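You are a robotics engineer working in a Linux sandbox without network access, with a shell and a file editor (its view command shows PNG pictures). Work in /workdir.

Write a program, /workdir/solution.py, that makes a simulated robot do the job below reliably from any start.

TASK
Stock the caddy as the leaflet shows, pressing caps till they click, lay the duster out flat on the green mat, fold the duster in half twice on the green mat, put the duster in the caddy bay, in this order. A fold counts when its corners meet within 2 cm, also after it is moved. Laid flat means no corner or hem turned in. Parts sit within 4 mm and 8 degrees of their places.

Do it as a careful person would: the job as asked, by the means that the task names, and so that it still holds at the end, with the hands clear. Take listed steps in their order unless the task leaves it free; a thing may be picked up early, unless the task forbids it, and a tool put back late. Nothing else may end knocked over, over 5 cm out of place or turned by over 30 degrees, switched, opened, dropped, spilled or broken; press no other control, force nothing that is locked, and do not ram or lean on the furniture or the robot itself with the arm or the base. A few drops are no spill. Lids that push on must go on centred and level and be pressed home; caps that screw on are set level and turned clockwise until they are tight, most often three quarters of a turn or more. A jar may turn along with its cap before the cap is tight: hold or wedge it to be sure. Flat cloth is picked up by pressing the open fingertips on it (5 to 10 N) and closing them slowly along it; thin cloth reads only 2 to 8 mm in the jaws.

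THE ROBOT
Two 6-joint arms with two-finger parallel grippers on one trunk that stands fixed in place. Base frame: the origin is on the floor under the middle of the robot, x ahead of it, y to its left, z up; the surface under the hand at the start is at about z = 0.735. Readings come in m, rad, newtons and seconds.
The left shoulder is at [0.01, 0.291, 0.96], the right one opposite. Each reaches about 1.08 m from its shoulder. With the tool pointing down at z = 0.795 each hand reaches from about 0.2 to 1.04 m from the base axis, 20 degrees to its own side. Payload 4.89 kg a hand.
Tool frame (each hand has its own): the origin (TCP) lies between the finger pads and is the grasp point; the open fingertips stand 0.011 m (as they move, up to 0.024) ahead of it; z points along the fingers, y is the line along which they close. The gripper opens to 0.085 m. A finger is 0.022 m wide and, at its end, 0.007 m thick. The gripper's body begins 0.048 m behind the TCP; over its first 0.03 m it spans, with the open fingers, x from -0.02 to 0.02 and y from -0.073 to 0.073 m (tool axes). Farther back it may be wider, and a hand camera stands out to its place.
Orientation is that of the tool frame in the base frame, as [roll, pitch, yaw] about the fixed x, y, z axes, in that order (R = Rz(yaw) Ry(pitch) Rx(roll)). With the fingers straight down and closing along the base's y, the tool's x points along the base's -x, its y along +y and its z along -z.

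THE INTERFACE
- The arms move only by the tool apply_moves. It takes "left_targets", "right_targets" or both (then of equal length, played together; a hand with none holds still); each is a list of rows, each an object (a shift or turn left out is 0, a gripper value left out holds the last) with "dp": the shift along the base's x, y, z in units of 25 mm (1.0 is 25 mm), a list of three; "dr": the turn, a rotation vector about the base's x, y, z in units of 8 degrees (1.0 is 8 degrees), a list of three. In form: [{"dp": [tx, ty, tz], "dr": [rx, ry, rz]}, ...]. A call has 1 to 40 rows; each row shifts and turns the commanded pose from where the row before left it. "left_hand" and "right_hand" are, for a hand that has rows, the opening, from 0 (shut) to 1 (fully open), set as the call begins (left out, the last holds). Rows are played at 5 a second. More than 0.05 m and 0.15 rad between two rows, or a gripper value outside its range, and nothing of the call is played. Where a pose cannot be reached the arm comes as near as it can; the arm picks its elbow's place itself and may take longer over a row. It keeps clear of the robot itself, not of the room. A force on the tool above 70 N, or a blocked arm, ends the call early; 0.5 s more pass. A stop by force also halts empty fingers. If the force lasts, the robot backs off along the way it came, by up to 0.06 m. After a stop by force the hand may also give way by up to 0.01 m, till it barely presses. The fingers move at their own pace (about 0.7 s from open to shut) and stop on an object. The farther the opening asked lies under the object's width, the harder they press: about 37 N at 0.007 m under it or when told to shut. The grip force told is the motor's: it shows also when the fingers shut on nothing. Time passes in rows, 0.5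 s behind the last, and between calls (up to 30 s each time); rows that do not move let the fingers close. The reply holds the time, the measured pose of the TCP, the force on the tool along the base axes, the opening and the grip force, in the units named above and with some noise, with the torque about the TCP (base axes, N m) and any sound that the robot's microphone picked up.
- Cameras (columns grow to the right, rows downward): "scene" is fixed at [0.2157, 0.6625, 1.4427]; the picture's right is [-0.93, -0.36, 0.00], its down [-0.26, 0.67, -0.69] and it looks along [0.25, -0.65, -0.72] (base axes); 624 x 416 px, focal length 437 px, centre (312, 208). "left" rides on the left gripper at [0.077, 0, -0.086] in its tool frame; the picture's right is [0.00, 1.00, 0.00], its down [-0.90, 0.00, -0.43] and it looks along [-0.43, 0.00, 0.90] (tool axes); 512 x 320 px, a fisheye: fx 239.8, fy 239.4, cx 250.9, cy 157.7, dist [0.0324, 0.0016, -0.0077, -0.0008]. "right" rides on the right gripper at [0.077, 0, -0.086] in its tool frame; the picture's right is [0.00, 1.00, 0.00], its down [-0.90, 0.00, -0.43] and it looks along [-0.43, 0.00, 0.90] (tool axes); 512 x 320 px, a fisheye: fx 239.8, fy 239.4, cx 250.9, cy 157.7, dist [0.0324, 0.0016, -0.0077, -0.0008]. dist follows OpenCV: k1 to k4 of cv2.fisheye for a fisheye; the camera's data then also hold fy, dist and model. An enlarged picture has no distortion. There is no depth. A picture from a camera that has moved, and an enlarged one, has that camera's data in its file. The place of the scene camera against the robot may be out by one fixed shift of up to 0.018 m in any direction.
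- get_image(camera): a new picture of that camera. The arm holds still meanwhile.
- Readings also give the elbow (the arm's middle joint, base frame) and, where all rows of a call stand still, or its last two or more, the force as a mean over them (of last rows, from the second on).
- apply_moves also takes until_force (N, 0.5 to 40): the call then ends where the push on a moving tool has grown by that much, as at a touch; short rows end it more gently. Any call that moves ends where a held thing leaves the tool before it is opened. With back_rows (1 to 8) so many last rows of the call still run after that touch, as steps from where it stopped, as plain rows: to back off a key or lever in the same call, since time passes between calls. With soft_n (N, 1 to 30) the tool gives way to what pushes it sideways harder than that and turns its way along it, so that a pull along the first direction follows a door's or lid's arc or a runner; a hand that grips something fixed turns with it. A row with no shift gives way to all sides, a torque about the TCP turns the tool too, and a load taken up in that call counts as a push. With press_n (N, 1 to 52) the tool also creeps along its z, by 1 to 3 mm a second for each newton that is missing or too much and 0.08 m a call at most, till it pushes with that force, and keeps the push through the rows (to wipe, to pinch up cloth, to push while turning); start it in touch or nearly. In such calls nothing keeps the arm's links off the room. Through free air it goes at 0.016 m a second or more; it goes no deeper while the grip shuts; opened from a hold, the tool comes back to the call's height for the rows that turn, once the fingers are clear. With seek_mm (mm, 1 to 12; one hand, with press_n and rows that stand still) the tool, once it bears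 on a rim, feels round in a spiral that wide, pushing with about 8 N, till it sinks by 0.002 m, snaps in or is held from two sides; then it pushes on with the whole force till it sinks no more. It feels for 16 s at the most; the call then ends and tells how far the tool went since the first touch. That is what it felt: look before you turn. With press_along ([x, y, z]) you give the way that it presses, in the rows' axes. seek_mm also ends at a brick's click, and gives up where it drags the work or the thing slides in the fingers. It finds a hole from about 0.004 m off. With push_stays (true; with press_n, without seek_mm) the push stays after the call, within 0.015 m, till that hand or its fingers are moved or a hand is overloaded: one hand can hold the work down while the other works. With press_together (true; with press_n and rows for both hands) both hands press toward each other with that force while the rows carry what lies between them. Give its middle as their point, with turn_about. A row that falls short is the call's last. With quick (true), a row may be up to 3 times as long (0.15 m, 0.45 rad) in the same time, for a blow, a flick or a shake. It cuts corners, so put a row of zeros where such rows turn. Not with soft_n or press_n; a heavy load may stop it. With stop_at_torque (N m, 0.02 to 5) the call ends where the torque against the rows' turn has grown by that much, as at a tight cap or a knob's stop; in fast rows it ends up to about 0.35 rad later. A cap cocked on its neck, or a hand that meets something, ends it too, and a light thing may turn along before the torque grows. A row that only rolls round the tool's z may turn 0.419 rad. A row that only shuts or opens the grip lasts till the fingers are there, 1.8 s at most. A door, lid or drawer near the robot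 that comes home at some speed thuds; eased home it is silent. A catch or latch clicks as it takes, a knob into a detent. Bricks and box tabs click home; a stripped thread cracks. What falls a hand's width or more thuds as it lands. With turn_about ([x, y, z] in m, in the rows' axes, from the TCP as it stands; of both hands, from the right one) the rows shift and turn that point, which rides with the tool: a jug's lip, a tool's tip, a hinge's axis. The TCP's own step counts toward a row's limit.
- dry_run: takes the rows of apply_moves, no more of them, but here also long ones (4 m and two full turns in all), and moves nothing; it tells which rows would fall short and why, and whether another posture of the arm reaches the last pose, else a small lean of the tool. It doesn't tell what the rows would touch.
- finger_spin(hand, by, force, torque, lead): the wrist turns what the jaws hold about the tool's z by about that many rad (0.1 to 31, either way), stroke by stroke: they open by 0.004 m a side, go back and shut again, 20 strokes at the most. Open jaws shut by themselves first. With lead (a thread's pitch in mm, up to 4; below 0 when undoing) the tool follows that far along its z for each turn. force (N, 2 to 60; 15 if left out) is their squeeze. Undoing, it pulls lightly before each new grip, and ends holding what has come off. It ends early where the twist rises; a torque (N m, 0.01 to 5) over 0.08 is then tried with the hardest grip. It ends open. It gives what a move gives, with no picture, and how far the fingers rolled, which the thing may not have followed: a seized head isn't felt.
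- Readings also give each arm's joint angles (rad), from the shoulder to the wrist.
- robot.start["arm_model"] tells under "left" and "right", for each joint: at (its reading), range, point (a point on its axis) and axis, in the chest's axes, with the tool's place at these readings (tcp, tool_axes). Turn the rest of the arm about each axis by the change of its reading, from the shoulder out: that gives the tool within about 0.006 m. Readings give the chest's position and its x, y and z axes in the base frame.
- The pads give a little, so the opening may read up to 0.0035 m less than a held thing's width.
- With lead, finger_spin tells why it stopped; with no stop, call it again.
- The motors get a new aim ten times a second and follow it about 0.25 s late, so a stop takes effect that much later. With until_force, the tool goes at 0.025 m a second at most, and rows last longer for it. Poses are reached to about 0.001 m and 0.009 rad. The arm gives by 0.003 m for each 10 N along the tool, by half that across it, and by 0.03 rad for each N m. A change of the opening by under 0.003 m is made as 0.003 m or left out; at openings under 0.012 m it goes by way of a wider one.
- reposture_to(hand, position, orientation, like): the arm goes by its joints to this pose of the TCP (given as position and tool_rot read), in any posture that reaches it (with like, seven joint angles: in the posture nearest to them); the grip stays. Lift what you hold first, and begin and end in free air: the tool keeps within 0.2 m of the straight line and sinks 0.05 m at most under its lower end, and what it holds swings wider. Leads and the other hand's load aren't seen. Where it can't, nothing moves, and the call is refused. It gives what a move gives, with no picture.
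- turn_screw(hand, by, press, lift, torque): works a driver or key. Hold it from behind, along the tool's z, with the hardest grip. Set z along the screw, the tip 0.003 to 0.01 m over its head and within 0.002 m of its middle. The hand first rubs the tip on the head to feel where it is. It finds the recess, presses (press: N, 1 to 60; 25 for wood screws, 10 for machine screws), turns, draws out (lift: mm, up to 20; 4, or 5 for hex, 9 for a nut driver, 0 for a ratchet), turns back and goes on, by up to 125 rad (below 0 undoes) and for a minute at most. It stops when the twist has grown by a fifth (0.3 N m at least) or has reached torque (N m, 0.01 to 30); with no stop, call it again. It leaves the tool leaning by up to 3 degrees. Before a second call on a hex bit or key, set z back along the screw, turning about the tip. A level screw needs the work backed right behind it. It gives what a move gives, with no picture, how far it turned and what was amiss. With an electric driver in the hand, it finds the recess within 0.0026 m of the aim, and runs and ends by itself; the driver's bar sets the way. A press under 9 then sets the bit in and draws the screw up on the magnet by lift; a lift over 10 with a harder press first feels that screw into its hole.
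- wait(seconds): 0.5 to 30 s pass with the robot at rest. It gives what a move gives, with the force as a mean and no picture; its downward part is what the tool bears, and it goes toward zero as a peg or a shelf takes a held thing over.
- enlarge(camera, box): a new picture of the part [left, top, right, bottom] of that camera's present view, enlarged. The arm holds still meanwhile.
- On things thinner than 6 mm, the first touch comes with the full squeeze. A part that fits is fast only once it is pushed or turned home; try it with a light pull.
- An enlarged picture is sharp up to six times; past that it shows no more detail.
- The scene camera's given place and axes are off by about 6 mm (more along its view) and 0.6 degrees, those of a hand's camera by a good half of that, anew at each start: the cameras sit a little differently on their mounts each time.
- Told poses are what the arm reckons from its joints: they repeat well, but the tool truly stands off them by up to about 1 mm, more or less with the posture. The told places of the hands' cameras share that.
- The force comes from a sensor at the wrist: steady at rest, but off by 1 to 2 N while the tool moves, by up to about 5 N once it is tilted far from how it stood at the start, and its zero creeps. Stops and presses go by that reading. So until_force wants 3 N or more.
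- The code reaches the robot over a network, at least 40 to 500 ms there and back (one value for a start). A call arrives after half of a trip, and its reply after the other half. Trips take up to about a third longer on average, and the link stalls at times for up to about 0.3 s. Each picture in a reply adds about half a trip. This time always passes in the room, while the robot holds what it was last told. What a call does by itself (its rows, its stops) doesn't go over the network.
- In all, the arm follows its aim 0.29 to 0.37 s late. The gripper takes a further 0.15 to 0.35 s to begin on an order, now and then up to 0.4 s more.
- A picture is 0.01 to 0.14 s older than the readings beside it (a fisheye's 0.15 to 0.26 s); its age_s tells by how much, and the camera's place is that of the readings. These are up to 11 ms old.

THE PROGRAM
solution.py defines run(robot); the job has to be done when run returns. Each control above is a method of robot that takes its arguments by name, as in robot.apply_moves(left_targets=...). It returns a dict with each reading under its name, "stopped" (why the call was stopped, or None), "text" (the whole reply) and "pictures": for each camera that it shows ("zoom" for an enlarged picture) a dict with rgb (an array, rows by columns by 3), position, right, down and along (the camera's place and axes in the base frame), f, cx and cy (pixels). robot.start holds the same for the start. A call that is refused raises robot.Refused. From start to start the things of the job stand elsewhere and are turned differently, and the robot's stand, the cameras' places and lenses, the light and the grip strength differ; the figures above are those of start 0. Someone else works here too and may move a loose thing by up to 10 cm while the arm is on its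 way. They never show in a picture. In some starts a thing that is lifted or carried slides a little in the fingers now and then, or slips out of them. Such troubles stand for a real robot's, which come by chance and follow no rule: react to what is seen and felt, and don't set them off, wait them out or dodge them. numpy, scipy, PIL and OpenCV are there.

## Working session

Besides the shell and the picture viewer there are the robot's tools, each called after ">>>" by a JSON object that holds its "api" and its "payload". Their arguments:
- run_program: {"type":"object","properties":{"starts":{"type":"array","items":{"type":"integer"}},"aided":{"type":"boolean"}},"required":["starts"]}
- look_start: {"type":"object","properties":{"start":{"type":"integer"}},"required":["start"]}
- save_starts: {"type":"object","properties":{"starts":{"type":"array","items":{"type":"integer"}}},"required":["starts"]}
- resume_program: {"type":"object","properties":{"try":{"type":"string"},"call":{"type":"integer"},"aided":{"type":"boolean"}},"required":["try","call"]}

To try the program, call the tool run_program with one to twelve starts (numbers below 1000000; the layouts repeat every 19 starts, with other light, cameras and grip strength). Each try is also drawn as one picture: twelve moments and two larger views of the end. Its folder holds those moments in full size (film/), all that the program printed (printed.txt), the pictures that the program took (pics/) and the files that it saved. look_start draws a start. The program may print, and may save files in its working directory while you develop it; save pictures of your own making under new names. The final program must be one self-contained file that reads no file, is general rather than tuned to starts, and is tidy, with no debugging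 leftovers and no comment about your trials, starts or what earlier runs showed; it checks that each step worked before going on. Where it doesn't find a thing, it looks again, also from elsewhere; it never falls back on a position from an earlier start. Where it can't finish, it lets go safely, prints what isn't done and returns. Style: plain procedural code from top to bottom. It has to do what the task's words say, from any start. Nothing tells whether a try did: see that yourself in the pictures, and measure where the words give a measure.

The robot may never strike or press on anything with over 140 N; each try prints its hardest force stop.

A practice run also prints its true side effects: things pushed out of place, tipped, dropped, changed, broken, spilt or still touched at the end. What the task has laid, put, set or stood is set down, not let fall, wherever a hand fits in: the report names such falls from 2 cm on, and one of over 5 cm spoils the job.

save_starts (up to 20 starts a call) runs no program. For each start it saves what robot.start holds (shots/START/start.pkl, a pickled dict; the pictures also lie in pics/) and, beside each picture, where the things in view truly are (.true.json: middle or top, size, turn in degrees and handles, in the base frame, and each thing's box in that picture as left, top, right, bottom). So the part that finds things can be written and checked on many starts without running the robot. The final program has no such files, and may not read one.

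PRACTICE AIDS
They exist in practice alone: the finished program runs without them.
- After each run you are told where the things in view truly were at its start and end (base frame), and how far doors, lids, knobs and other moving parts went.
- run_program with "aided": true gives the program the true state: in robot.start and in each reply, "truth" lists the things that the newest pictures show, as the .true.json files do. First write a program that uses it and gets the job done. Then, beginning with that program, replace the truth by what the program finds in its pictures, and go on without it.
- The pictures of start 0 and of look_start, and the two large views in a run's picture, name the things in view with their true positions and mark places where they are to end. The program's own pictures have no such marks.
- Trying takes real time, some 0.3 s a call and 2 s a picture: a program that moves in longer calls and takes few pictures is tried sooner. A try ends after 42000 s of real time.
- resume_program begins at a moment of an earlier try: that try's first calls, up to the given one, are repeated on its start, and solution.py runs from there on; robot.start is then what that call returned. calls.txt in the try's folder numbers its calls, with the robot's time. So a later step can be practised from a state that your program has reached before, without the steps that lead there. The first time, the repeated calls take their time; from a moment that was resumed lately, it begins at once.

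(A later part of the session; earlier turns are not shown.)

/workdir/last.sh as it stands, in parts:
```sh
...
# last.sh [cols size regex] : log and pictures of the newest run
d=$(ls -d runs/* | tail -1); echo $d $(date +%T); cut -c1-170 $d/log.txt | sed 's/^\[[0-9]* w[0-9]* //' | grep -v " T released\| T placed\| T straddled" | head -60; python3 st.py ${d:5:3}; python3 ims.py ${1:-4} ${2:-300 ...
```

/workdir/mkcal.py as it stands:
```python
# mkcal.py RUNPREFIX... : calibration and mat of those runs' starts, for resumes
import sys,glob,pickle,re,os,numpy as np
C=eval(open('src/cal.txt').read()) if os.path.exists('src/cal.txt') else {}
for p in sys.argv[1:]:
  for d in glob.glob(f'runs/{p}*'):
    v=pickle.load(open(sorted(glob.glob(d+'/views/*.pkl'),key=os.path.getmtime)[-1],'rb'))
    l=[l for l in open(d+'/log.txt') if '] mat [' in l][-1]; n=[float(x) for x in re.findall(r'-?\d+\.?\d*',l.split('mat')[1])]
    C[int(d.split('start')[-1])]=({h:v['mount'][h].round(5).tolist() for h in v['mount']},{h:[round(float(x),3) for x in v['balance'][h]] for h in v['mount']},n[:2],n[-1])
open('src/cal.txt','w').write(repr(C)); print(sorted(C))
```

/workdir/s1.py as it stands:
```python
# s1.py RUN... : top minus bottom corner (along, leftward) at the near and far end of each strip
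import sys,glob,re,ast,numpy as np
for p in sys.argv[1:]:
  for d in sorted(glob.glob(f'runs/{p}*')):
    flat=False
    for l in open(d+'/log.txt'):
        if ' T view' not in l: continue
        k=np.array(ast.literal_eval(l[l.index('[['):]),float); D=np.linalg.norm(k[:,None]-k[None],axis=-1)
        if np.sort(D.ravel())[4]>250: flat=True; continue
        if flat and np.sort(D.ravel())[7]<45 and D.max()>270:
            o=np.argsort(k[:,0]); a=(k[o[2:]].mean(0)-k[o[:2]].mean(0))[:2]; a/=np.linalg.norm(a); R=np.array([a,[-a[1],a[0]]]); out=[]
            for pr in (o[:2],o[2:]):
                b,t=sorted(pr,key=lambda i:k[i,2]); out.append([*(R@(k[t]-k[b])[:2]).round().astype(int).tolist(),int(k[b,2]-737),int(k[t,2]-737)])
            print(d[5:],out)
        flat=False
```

```bash
cd /workdir; python3 mkcal.py 081 >/dev/null; ./steps.sh 081; python3 s1.py 081; for d in runs/081*; do grep -h "OFF\|folded? 2\|folded? 1" $d/log.txt | sed "s/^\[[0-9]* w[0-9]* /${d##*start} /; s/, /,/g; s/  */ /g; s/\. / /g; s/\.\]/]/g; s/folded? /F/; s/share //"; done
```

```text
76: |c455  S0 p51 T.24@485 p20 sp172 L.36@512 p24 sp214 L.33@539 p27 sp15 L.41@566 p31 sp26 L.38@593 p24 sp175 L.76@620 |c629 .2 S0 flip p31,24 sp205 |c659 .78 S0 flip p27,17 |c680 .82 S0 same p24,31 sp25 |c710 .83 S0 flip p27,20 sp258 |c740 .86 S0 SPREAD415 t1330 w102m
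79: |c366  S0 p27 T.35@396 p25 sp239 L.44@423 p27 sp228 L.46@450 p25 sp228 L.83@477 |c486 .22 S0 flip p27,25 sp263 |c516 .87 S0 d7 d9 w19 |c544 .97 S0 d8 d9 d5 |c574 .99 S0 p25,25 str32 |c631 .25 S1 s040 DONE669 SPREAD23 SPREAD24 t1121 w82m
81: |c361  S0 p32 T.33@391 p21 sp223 L.32@418 p25 sp238 L.75@445 |c453 .22 S0 flip STOP464 p21,15 |c474 .75 S0 flip STOP485 p21,15 |c495 .77 S0 flip STOP507 p47,21 sp266 |c525 .75 S0 d9 d9 |c548 .98 S0 p21,21 str29 |c605 .25 S1 s051 DONE643 SPREAD21 SPREAD22 t1135 w79m
82: |c374  S0 p24 T.42@404 STOP410 p0 p19 sp28 L.45@444 p27 sp216 L.68@471 |c480 .29 S0 flip p35,27 sp238 |c510 .69 S0 flip p19,27 sp254 |c540 .88 S0 d11 d7 w23 |c567 .99 S0 d7 |c580 .99 S0 STOP590 p24,24 str27 |c639 .25 S1 s032 DONE679 SPREAD24 SPREAD24 t1095 w79m
83: STOP305 |c443  S0 p44 T.31@473 p23 sp193 L.4@500 p29 sp21 L.61@527 p23 sp316 L.41@554 p29 sp182 L.32@581 p36 sp162 T.45@605 p29 sp309 |c640 .26 S0 p21 T.3@660 p68 sp234 L.49@687 |c696 .4 S0 flip p21,21 sp286 |c726 .51 S0 d5 d10 |c748 .98 S0 d9 |c761 .98 S0 p23,23 str29 STOP799 TROUBLE799 STOP801 TROUBLE801 STOP803 TROUBLE803 STOP805 TROUBLE805 FAILED805 STOP806 SPREAD285 t1357 w111m
85: |c366  S0 p80 T.4@396 STOP405 p0 p24 sp273 L.45@436 p32 p20 sp236 L.7@476 |c484 .19 S0 flip p28,28 sp23 |c514 .69 S0 flip p20,24 sp268 |c544 .92 S0 d7 d16 |c568 .99 S0 d6 d10 |c590 1.0 S0 p24,28 str24 |c647 .25 S1 s036 DONE685 SPREAD19 SPREAD19 t1155 w87m
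86: |c448  S0 p35 T.32@478 p24 sp217 L.4@505 p24 sp233 L.65@532 |c540 .22 S0 same p20,29 sp246 |c570 .71 S0 d12 d5 |c590 .99 S0 d11 |c603 .99 S0 p24,24 str29 |c660 .25 S1 s024 DONE698 SPREAD21 SPREAD22 t1161 w77m
88: |c409  S0 p40 T.26@439 p32 sp173 L.3@466 p29 sp223 L.32@493 p23 sp178 L.5@520 p32 p29 sp234 L.59@560 p32 STOP582 p0 p20 sp185 L.35@613 p29 sp148 |c644 .18 S0 p29 T.39@664 p29 sp339 L.47@691 p32 p29 sp212 L.58@731 p0 STOP753 p20 sp296 L.39@771 p23 sp227 L.66@798 |c806 .55 S0 SPREAD332 t1308 w124m
90: STOP76 |c410  S0 p32 T.29@440 p43 sp161 L.35@477 p24 sp222 L.39@504 p19 sp201 L.54@541 p19 sp308 L.39@568 p24 sp215 L.43@605 |c620 .23 S0 p36 T.27@642 p24 sp299 L.35@669 p29 sp213 L.65@696 |c705 .45 S0 STOP716 SPREAD317 t1334 w107m
92: |c390  S0 p40 T.26@420 p32 sp177 L.34@447 p32 p28 STOP473 sp221 T.43@494 p28 sp312 L.51@521 |c534 .22 S0 STOP544 p0 p28 T.34@567 p0 p108 sp251 L.68@607 |c616 .5 S0 flip p28,20 sp268 |c646 .68 S0 d13 w24 |c666 .98 S0 d9 d10 |c689 .99 S0 p28,24 str24 |c746 .25 S1 s036 DONE784 SPREAD23 SPREAD24 t1445 w108m
93: |c370  S0 p73 T.32@400 p0 p23 sp201 L.46@440 p20 sp271 L.57@467 |c475 .23 S0 flip p20,26 sp264 |c505 .57 S0 w23 |c515 .98 S0 d6 d15 |c538 .99 S0 p23,23 str26 |c595 .25 S1 s036 DONE633 SPREAD21 SPREAD20 t1071 w73m
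94: |c372  S0 p52 T.24@402 p23 sp165 L.55@429 |c438 .29 S0 flip p20,29 sp233 |c468 .54 S0 d6 w31 |c487 .96 S0 p23,23 str29 |c544 .25 S1 s048 DONE582 SPREAD18 SPREAD19 t951 w63m
081_start79 [[12, -1, 4, 21], [-7, -8, 1, 20]]
081_start81 [[-2, 1, 1, 7], [-11, -9, 1, 12]]
081_start82 [[-6, 0, 1, 11], [-13, -12, 6, 14]]
081_start83 [[0, 8, 1, 16], [-2, 1, 1, 2]]
081_start85 [[1, 1, 12, 14], [-10, -3, 1, 5]]
081_start86 [[8, 2, 1, 1], [-9, -6, 1, 11]]
081_start92 [[14, 0, 1, 8], [7, 13, 2, 7]]
081_start93 [[-2, 1, 9, 11], [-2, -3, 1, 10]]
081_start94 [[0, 0, 1, 3], [-1, 0, 1, 15]]
79 c596] F1 0.49 [-4 3 -2 3] [7 2 7] -1 5
79 c627] OFF packet 26 [[1,4,0],[-4,-1,25],[7,-2,7],[-4,-1,14]] 0.763
79 c631] F2 0.25 [-6 -1 -1 3] [0 2 0 9] -2 7
79 c647] OFF scooped 27 [[3,5,0],[-5,-1,25],[7,-2,11],[-5,-2,16]] 0.763
79 c664] OFF packet 23 [[-1,4,0],[-4,-3,22],[6,-3,7],[-1,2,12]] 0.767
79 c669] F2 0.25 [-1 0 0 3] [1 5 1 9] -2 7
81 c570] F1 0.49 [-2 -0 -2 1] [2 6 4] -4 5
81 c601] OFF packet 21 [[13,-5,7],[-8,-2,10],[-1,4,0],[-3,3,18]] 0.759
81 c605] F2 0.25 [-14 -2 1 14] [ 0 1 12 2] -6 8
81 c621] OFF scooped 22 [[13,-4,6],[-6,-1,9],[-2,3,0],[-5,2,17]] 0.759
81 c638] OFF packet 21 [[11,-3,2],[-6,-1,10],[0,3,0],[-4,1,17]] 0.764
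81 c643] F2 0.25 [-5 -1 1 8] [1 0 0 9] -2 6
82 c602] F1 0.49 [-5 3 -4 3] [4 0 4] -4 4
82 c635] OFF packet 28 [[14,-3,17],[-9,-4,1],[1,5,0],[-6,2,27]] 0.765
82 c639] F2 0.25 [-10 0 2 10] [1 0 3 9] -5 7
82 c655] OFF scooped 26 [[13,-3,14],[-8,-4,0],[2,6,1],[-7,2,25]] 0.766
82 c674] OFF packet 24 [[13,-5,6],[-10,0,0],[-1,7,1],[-3,-2,19]] 0.767
82 c679] F2 0.25 [-3 3 3 3] [ 1 4 1 12] -3 9
83 c783] F1 0.49 [-3 2 1 1] [1 4 3] -3 3
85 c612] F1 0.49 [-3 3 -2 0] [5 0 4] -2 4
85 c643] OFF packet 17 [[9,-5,3],[-7,0,2],[-2,3,0],[-1,2,6]] 0.758
85 c647] F2 0.25 [-6 -1 1 6] [ 0 2 1 11] -3 8
85 c663] OFF scooped 17 [[9,-6,6],[-7,1,2],[0,4,0],[-2,1,9]] 0.761
85 c680] OFF packet 19 [[9,-7,6],[-7,3,2],[-2,5,0],[0,-2,10]] 0.767
85 c685] F2 0.25 [-0 1 1 5] [ 2 4 1 12] -2 8
86 c625] F1 0.5 [-3 1 -1 5] [1 5 5] -3 4
86 c656] OFF packet 19 [[5,-1,12],[-8,7,13],[4,1,0],[-1,-7,9]] 0.758
86 c660] F2 0.25 [-5 -4 3 6] [ 3 0 11 0] -4 9
86 c676] OFF scooped 23 [[3,-5,19],[-9,5,15],[8,4,0],[-3,-5,13]] 0.761
86 c693] OFF packet 21 [[2,-6,15],[-7,4,12],[10,5,0],[-5,-2,9]] 0.771
86 c698] F2 0.25 [-8 -2 3 5] [1 6 6 4] -2 5
92 c711] F1 0.5 [-5 6 4 7] [1 7 6] -2 5
92 c742] OFF packet 24 [[4,10,3],[-7,-11,8],[5,4,5],[-2,-3,0]] 0.762
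92 c746] F2 0.25 [-6 -1 1 4] [ 3 1 11 3] -2 8
92 c762] OFF scooped 25 [[6,10,4],[-8,-10,8],[0,1,6],[2,-2,0]] 0.762
92 c779] OFF packet 23 [[5,8,1],[-9,-10,0],[3,-4,1],[1,7,0]] 0.766
92 c784] F2 0.26 [-2 0 2 10] [5 3 9 4] -2 6
93 c560] F1 0.5 [-3 2 -1 3] [1 8 3] -2 5
93 c591] OFF packet 22 [[12,-7,4],[0,0,15],[-6,4,0],[-6,2,7]] 0.76
93 c595] F2 0.25 [-6 0 1 6] [ 2 1 13 1] -4 9
93 c611] OFF scooped 22 [[13,-8,6],[-2,0,15],[-5,5,0],[-6,3,6]] 0.759
93 c628] OFF packet 21 [[11,-7,7],[-3,-2,16],[-4,5,0],[-5,4,6]] 0.767
93 c633] F2 0.25 [-1 -0 3 7] [ 1 5 1 14] -3 11
94 c508] F1 0.5 [-4 3 1 2] [1 4 4] -2 3
94 c540] OFF packet 18 [[-3,1,0],[-3,3,1],[10,-7,3],[-3,4,10]] 0.76
94 c544] F2 0.25 [-11 0 2 10] [ 0 1 14 0] -3 11
94 c560] OFF scooped 18 [[-3,1,0],[-3,3,2],[10,-7,4],[-4,3,10]] 0.76
94 c577] OFF packet 18 [[-2,1,0],[-1,2,2],[9,-7,4],[-5,3,10]] 0.764
94 c582] F2 0.26 [-0 1 4 10] [ 2 5 3 12] -1 9
```

```bash
cd /workdir && ls && wc -l src/p*.py
```

```text
__pycache__
build.py
cal.py
colstat.py
corners.py
crop.py
cz.py
devlib.py
e1.py
e2.py
e3.py
ed.py
f2.py
hv.py
ims.py
last.sh
lev.py
lg.sh
log.txt
mkcal.py
mock.py
mont.py
mounts.pkl
mv.py
old
pics
pk.py
plans.py
pp.py
prof.py
runs
s1.py
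satstat.py
shots
show.sh
solution.py
src
st.py
start0
steps.sh
sv.py
t1.py
t_find.py
truth.py
two.sh
v
vw.py
  363 src/p1_base.py
  686 src/p2_parts.py
  444 src/p3_cloth.py
  272 src/p4_fold.py
   43 src/p5_run.py
 1808 total
```

```bash
cd /workdir && cat src/p4_fold.py src/p5_run.py
```

```text
# ---------------------------------------------------------------- folding and packing

INSET = 0.02


def fold_once(rim):
    """Pinch the middles of the near and far hems, lift until the halves hang together, and draw them out to the right.

    The right hand keeps its hold on the near end of the fold."""
    ahead = heading(bot["mat"]["yaw"])
    near, far, along = midline(rim, ahead)
    if not pinch({"left": pose(far - INSET * along + 0.036 * UP, bearing(along)),
                  "right": pose(near + INSET * along + 0.036 * UP, bearing(along) + np.pi)}):
        return False
    grips = {hand: here(hand) for hand in SIDE}
    middle = np.mean([crest(grip) for grip in grips.values()], axis=0)
    swing = wrap(bearing(ahead) - bearing(along))

    def held(across, height, tip):
        turn = Rotation.from_rotvec(tip * ahead) * Rotation.from_rotvec(swing * UP)
        return {hand: carried(grips[hand], middle, mat_point(0.0, across, MAT_TOP + height), turn.as_rotvec()) for hand in SIDE}

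    if not carry({hand: shifted(grips[hand], 0.15 * UP) for hand in SIDE}, held(0.07, 0.175, 0.0), held(0.06, 0.15, 0.0),
                 held(0.0, 0.11, 0.15), held(-0.092, 0.035, 0.5), held(-0.10, 0.025, 0.5), step=0.012):
        return False
    slip_off({"left": 0.04 * np.cross(ahead, UP)})
    return holds_cloth("right")


def crest(where):
    """Where the top of a pinched-up fold lies between the pads."""
    return where[:3] + 0.006 * tool_axes(where)[:, 2]


def slip_off(runs):
    """Open the fingers and draw them off the cloth level, which tips what they held over flat."""
    set_jaws({hand: gap(hand) + 0.012 for hand in runs})
    away = {hand: shifted(here(hand), run + 0.004 * UP) for hand, run in runs.items()}
    play(route([away, {hand: shifted(away[hand], 0.06 * UP) for hand in runs}], step=0.012))
    play(route([{hand: raised(shifted(here(hand), run), CLEAR) for hand, run in runs.items()}]))


def view_strip():
    """Look at the duster that is folded once; the middle of its fold, its axes and the places of both grips, or None if it lies badly."""
    spot = mat_point(0.0, -0.03, MAT_TOP + 0.002)
    set_jaws({"left": OPEN})
    rim = duster_outline(look_from("left", spot, 0.5, field=0.95), spot)
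    log_truth("view", None)
    if rim is None or not folded(rim, 1, here("right")[:2]):
        return None
    axes = spin(bearing(midline(rim, heading(bot["mat"]["yaw"]))[2]))
    corners = sorted((at_height(corner, spot[2]) for corner in frame_of(rim)), key=lambda corner: corner @ axes[:, 1])
    pivot = np.mean(corners[:2], axis=0)
    near, far = sorted((corners[2:] - pivot) @ axes, key=lambda corner: corner[0])
    log("strip", (near * 1000).round(), (far * 1000).round(), ((crest(here("right")) - pivot) @ axes * 1000).round())
    return {"place": pivot, "axes": axes, "near": near, "far": far, "radius": (pivot - crest(here("right"))) @ axes[:, 0]}


def flap_turn(angle, roll):
    """A turn of the strip's near end, in the strip's axes, about a line at that angle to its fold."""
    return Rotation.from_rotvec(-roll * heading(-angle))


def at_fold(strip, angle, roll, lift=0.0, place=None):
    """The right hand's goal as it goes with the near end: lifted by so much, or else at that place over the strip."""
    spoke, hemward, _ = flap_turn(angle, roll).apply(np.diag([-1.0, 1.0, 1.0]))
    liked = unit(np.array([0.0, 1.0, -1.0]))
    fingers = unit(liked - 0.6 * (liked @ spoke) * spoke)
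    tips = 0.02 * hemward + (place or strip["radius"] * spoke + lift * UP)
    return {"right": gripping(point_of(strip, tips), *[fingers, unit(np.cross(spoke, fingers))] @ strip["axes"].T, np.pi / 2)}


def at_hem(strip, angle, roll, lift=0.0, place=None):
    """The same for the left hand, which holds the two loose corners."""
    turn = flap_turn(angle, roll)
    tips = place or turn.apply(strip["near"] + [0.014, -0.038, 0.0]) + lift * UP
    return {"left": gripping(point_of(strip, tips), *turn.apply([heading(0.39), UP]) @ strip["axes"].T, -1.0)}


def take_loose_corners(strip):
    """The right hand lifts the near end until it stands as a taut triangle, and the left one takes both its layers by their faces."""
    if not carry(*(at_fold(strip, np.pi / 4, roll, 0.018 * np.sin(roll)) for roll in np.linspace(0.4, np.pi / 2, 4)), step=0.012):
        return False
    log_truth("stood", "right")
    grip = shifted(at_hem(strip, np.pi / 4, np.pi / 2)["left"], strip["axes"] @ [-0.003, -0.003, 0.0])
    course = (-0.03, 0.1), (-0.03, 0.0), (0.005, -0.009), (0.001, -0.008), (0.0, -0.004), (0.0, 0.0)
    stops = within_reach(*({"left": shifted(grip, dip * tool_axes(grip)[:, 2] + rise * UP)} for dip, rise in course), level_pads=True)
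    if not stops:
        return False
    move(stops[0], jaws={"left": 0.06})
    move(*stops[1:3], step=0.015)
    log_peek("left")
    for stop, opening in zip(stops[3:], (0.036, 0.024, 0.013)):
        move(stop, jaws={"left": opening})
    set_jaws({"left": 0.0})
    log("straddled", gap("left"), gap("right"))
    log_truth("straddled", "left")
    return holds_cloth("left")


def fold_again():
    """Lay the strip's near end over onto the far one, on a path that leaves it hanging slack so that the fold comes in the middle."""
    strip = view_strip()
    if not strip or not take_loose_corners(strip):
        return False
    stops = [at_fold(strip, angle, np.pi / 2, lift) | at_hem(strip, angle, np.pi / 2, 0.008)
             for angle, lift in ((0.95, 0.014), (1.25, 0.011))]
    for roll, run, height in ((1.67, 0.035, 0.139), (2.02, 0.375, 0.109), (2.4, 0.70, 0.064), (2.8, 0.93, 0.029), (3.0, 1.0, 0.0165)):
        stops.append(at_fold(strip, np.pi / 2, roll, place=(run * (strip["radius"] - 0.005), 0.0, height * strip["radius"] / 0.131))
                     | at_hem(strip, np.pi / 2, min(roll, 2.25), place=(run * (strip["far"][0] - 0.018), strip["far"][1] - 0.0355, 1.03 * height)))
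    if not carry(*stops, step=0.012):
        return False
    log_truth("placed", "left")
    log_peek("left", 0.18)
    slip_off({"left": strip["axes"] @ [0.012, 0.02, 0.0], "right": strip["axes"] @ [0.0, -0.035, 0.0]})
    return True


def scoop(edge, inward, push):
    """Take all layers by their edge with the right hand: one pad pushes against it and lifts it, and the other closes on it."""
    wide, slant, floor = 0.07, 0.12, 0.0
    yaw = grip_across(edge, inward, 0.0)[3]

    def pad_at(reach, height, lean, opening=wide):
        where = pose([0.0, 0.0, 0.0], yaw, lean, bearing(inward))
        across = np.sin(lean) * UP + np.cos(lean) * inward
        ahead = (0.024 - 0.013 * (opening / OPEN) ** 2.7) * tool_axes(where)[:, 2]
        middle = edge + reach * inward + (floor + height) * UP + opening / 2 * across
        return {"right": carried(where, ahead, middle, across * tilt * (lean - slant))}

    for tilt in (0.0, 0.25, 0.5, -0.25, 0.75):
        approach = pad_at(-0.015, 0.15, slant), pad_at(-0.015, 0.012, slant)
        if reachable(*approach, *(pad_at(push, 0.012, SCOOP_LEAN, opening) for opening in (wide, 0.0))):
            break
    else:
        return False
    move(*approach, jaws={"right": wide})
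    for _ in range(3):
        feel(pad_at(-0.015, -0.006, slant), 3)
        if here("right")[2] < pad_at(0.0, 0.004, slant)["right"][2]:
            break
    else:
        return False
    floor = here("right")[2] - pad_at(0.0, 0.0, slant)["right"][2]
    play(route([pad_at(0.005, 0.0, slant)], step=0.004), press_n=3)
    play(route([pad_at((0.005 + push) / 2, 0.006, slant), pad_at(push - 0.001, 0.011, SCOOP_LEAN / 2),
                pad_at(push, 0.012, SCOOP_LEAN)], step=0.003, turn=0.09))
    for opening in np.linspace(wide, 0.0, 5)[1:]:
        play(route([pad_at(push, 0.012, SCOOP_LEAN, opening)]), {"right": opening})
    stay(["right"], 2)
    log("scooped", tilt, round(floor, 4), gap("right"))
    return 0.0018 < gap("right") < 0.01


def drag_into_bay(rim, tries):
    """Take the packet by its closed corner and draw it over a corner of the bay, along the bay's diagonal."""
    park("left")
    clear_mat()
    frame = frame_of(rim)
    corner = frame[np.argmax(frame @ heading(bot["mat"]["yaw"] - 2.1)[:2])]
    inward = at_height(unit(frame.mean(0) - corner), 0.0)
    corner = at_height(corner, MAT_TOP) + inward * ((rim - corner) @ inward[:2]).min()
    if not scoop(corner, inward, (0.016, 0.011, 0.02)[tries % 3]):
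        return
    log_offs("scooped")
    bay, sockets = at_height(bot["caddy"]["place"], MAT_TOP), bearing(bot["caddy"]["axes"][:, 0])
    way = max((heading(sockets + turn) for turn in (-np.pi / 4, np.pi / 4)), key=lambda way: way @ (bay - corner))
    grip = here("right")
    yaw = grip[3] + wrap(bearing(way) - bearing(-inward))
    if carry(*({"right": where} for where in (
            on_tips(corner - 0.01 * inward + 0.022 * UP, grip[3], grip[4:]), on_tips(bay - 0.20 * way + 0.025 * UP, yaw, -0.6 * way),
            on_tips(bay - 0.165 * way + 0.043 * UP, yaw, -0.6 * way),
            on_tips(bay - 0.05 * way + 0.043 * UP, yaw, -0.5 * way), on_tips(bay + 0.06 * way + 0.04 * UP, yaw, 0.2 * heading(sockets)),
            on_tips(bay + 0.092 * way + 0.034 * UP, yaw, 0.2 * heading(sockets)))), step=0.012):
        log_peek("right")
        slip_off({"right": 0.015 * way})


def pack_duster():
    """Look at the duster, do the step that its state calls for, and so on until it lies folded in the bay."""
    spot, packet, drags = mat_point(0.18, -0.33), False, 0
    while len(bot["lays"]) < 80 and in_a_row("missed") < 4:
        try:
            set_down()
            rim = view_duster(at_height(spot, MAT_TOP + 0.008 * packet), 0.42 if packet else 0.55)
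            log_sides(rim, packet)
            packet = packet and folded(rim, 2) and drags < 7
            if packet and np.abs(on_caddy(rim)).max() < 0.106:
                return
            log_stage(int(packet), drags)
            if packet and on_mat(rim):
                step, spot, drags = "dragged", bot["caddy"]["place"], drags + 1
                drag_into_bay(rim, drags - 1)
            elif folded(rim, 0) and on_mat(rim):
                step, spot, drags = "folded", mat_point(0.04, -0.03), 0
                packet = fold_once(rim) and fold_again()
            else:
                spot, packet = mat_point(0.0, 0.0), False
                step = spread(rim)
        except RuntimeError as trouble:
            print("trying again:", trouble)
            log("TROUBLE", traceback.format_exc()[-400:])
            step = "missed"
        bot["lays"].append(step)
    raise RuntimeError("the duster won't come right")


# ---------------------------------------------------------------- moving the caddy

def see_caddy():
    go_and_face("right", bot["caddy"]["place"], 0.40, easy_yaw("right", bot["caddy"]["place"]))
    caddy = track_caddy()
    bot["caddy"] = caddy or bot["caddy"]
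    return bool(caddy)


def carry_caddy(goal):
    """Take the caddy by a side wall, lift it a little and set it down as the goal stands."""
    caddy, pivot = bot["caddy"], np.array([0.025, 0.0, 0.0])
    facing = bearing(caddy["axes"][:, 0])
    turn = wrap(bearing(goal["axes"][:, 0]) - facing)
    start, end = point_of(caddy, pivot), at_height(point_of(goal, pivot), TABLE)
    easy = easy_yaw("right", (start + end) / 2) - turn / 2
    for side, (along, about) in [(side, way) for way in ((0.04, 0.0), (-0.01, np.pi)) for side in (1, -1)]:
        grip = pose(point_of(caddy, np.array([along, side * 0.0985, 0.034])), easy + wrap(facing + about - easy))
        stops = [{"right": carried(grip, start, start + min(1.0, 1.5 * share) * (end - start) + 0.021 * UP, share * turn * UP)}
                 for share in np.linspace(0.0, 1.0, 7)]
        if reachable({"right": raised(grip, 0.90)}, *stops):
            break
    else:
        raise RuntimeError("the caddy is out of reach")
    move({"right": raised(grip, 0.90)}, {"right": shifted(grip, 0.03 * UP)}, jaws={"right": 0.016})
    feel({"right": grip}, 5)
    log("wall", side, along, round(turn, 2), (here("right") - grip)[:3].round(4), force("right"))
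    if here("right")[2] < grip[2] + 0.008:
        set_jaws({"right": 0.0})
        log("wall gap", gap("right"), force("right"), bot["now"]["right_wrist_torque"])
        if gap("right") > 0.002 and move(stops[0], step=0.004):
            log_caddy_state()
            play(route(stops[1:], step=0.005, turn=0.04), until_force=15)
            log_caddy_state()
            feel({"right": raised(here("right"), grip[2] - 0.002)}, 8, 0.002)
            swung = here("right")[3] - grip[3]
            place = here("right")[:3] + spin(swung) @ (caddy["place"] - grip[:3])
            bot["caddy"] = thing(CADDY, at_height(place, caddy["place"][2]), spin(facing + swung))
    set_jaws({"right": 0.016})
    move({"right": shifted(here("right"), 0.04 * UP)}, step=0.015)
    move({"right": raised(here("right"), CLEAR)})


def clear_mat():
    """Stand the caddy to the right of the mat, with a free corner of the bay toward it."""
    for _ in range(5):
        if not see_caddy():
            locate_caddy("right")
        facing = bearing(bot["caddy"]["axes"][:, 0])
        angle = min(bot["mat"]["yaw"] + np.radians([-60, -160]), key=lambda angle: abs(wrap(angle - facing)))
        place = bot["mat"]["middle"] + spin(bot["mat"]["yaw"]) @ [-0.075, -0.44, 0.0] - 0.025 * heading(angle)
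        if length((place - bot["caddy"]["place"])[:2]) < 0.025 and abs(wrap(angle - facing)) < 0.2:
            return
        carry_caddy(thing(CADDY, place, spin(angle)))
    raise RuntimeError("the caddy can't be moved off the mat")


def put_caddy_back(home):
    for _ in range(3):
        if not see_caddy():
            return
        turn = wrap(bearing(home["axes"][:, 0]) - bearing(bot["caddy"]["axes"][:, 0]))
        if length((home["place"] - bot["caddy"]["place"])[:2]) < 0.025 and abs(turn) < 0.25:
            return
        carry_caddy(home)
# ---------------------------------------------------------------- the job

def give_up():
    """Set down whatever the hands hold and take them away."""
    try:
        if holds_part():
            over = pose(mat_point(-0.05, -0.02, CLEAR))
            move({"right": raised(here("right"), CLEAR)}, {"right": over})
            feel({"right": raised(over, TABLE + 0.02)}, 4)
            release(gap("right"))
        elif len(bot["stocked"]) == len(PARTS):
            set_down()
        park("left", "right")
    except (RuntimeError, bot["robot"].Refused) as trouble:
        print("the hands are not clear:", trouble)


def do_job(to_do):
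    park("left", "right")
    calibrate("left")
    locate_mat()
    park("left")
    calibrate("right")
    stock_caddy()
    to_do[:1], home = [], bot["caddy"]
    to_do.append("put the caddy back")
    clear_mat()
    pack_duster()
    to_do.pop(0)
    put_caddy_back(home)
    to_do.pop(0)
    park("left", "right")


def run(robot):
    bot.update(robot=robot, now=robot.start, lens=robot.start["pictures"], survey=[], lays=[], stocked=[], clicks=0,
               mount={hand: np.zeros(6) for hand in SIDE}, balance={hand: np.ones(3, np.float32) for hand in SIDE})
    to_do = ["stock the caddy", "lay the duster flat, fold it twice and put it in the bay"]
    try:
        do_job(to_do)
    except (RuntimeError, robot.Refused) as trouble:
        print("not done:", "; ".join(to_do), "-", trouble)
        give_up()
```

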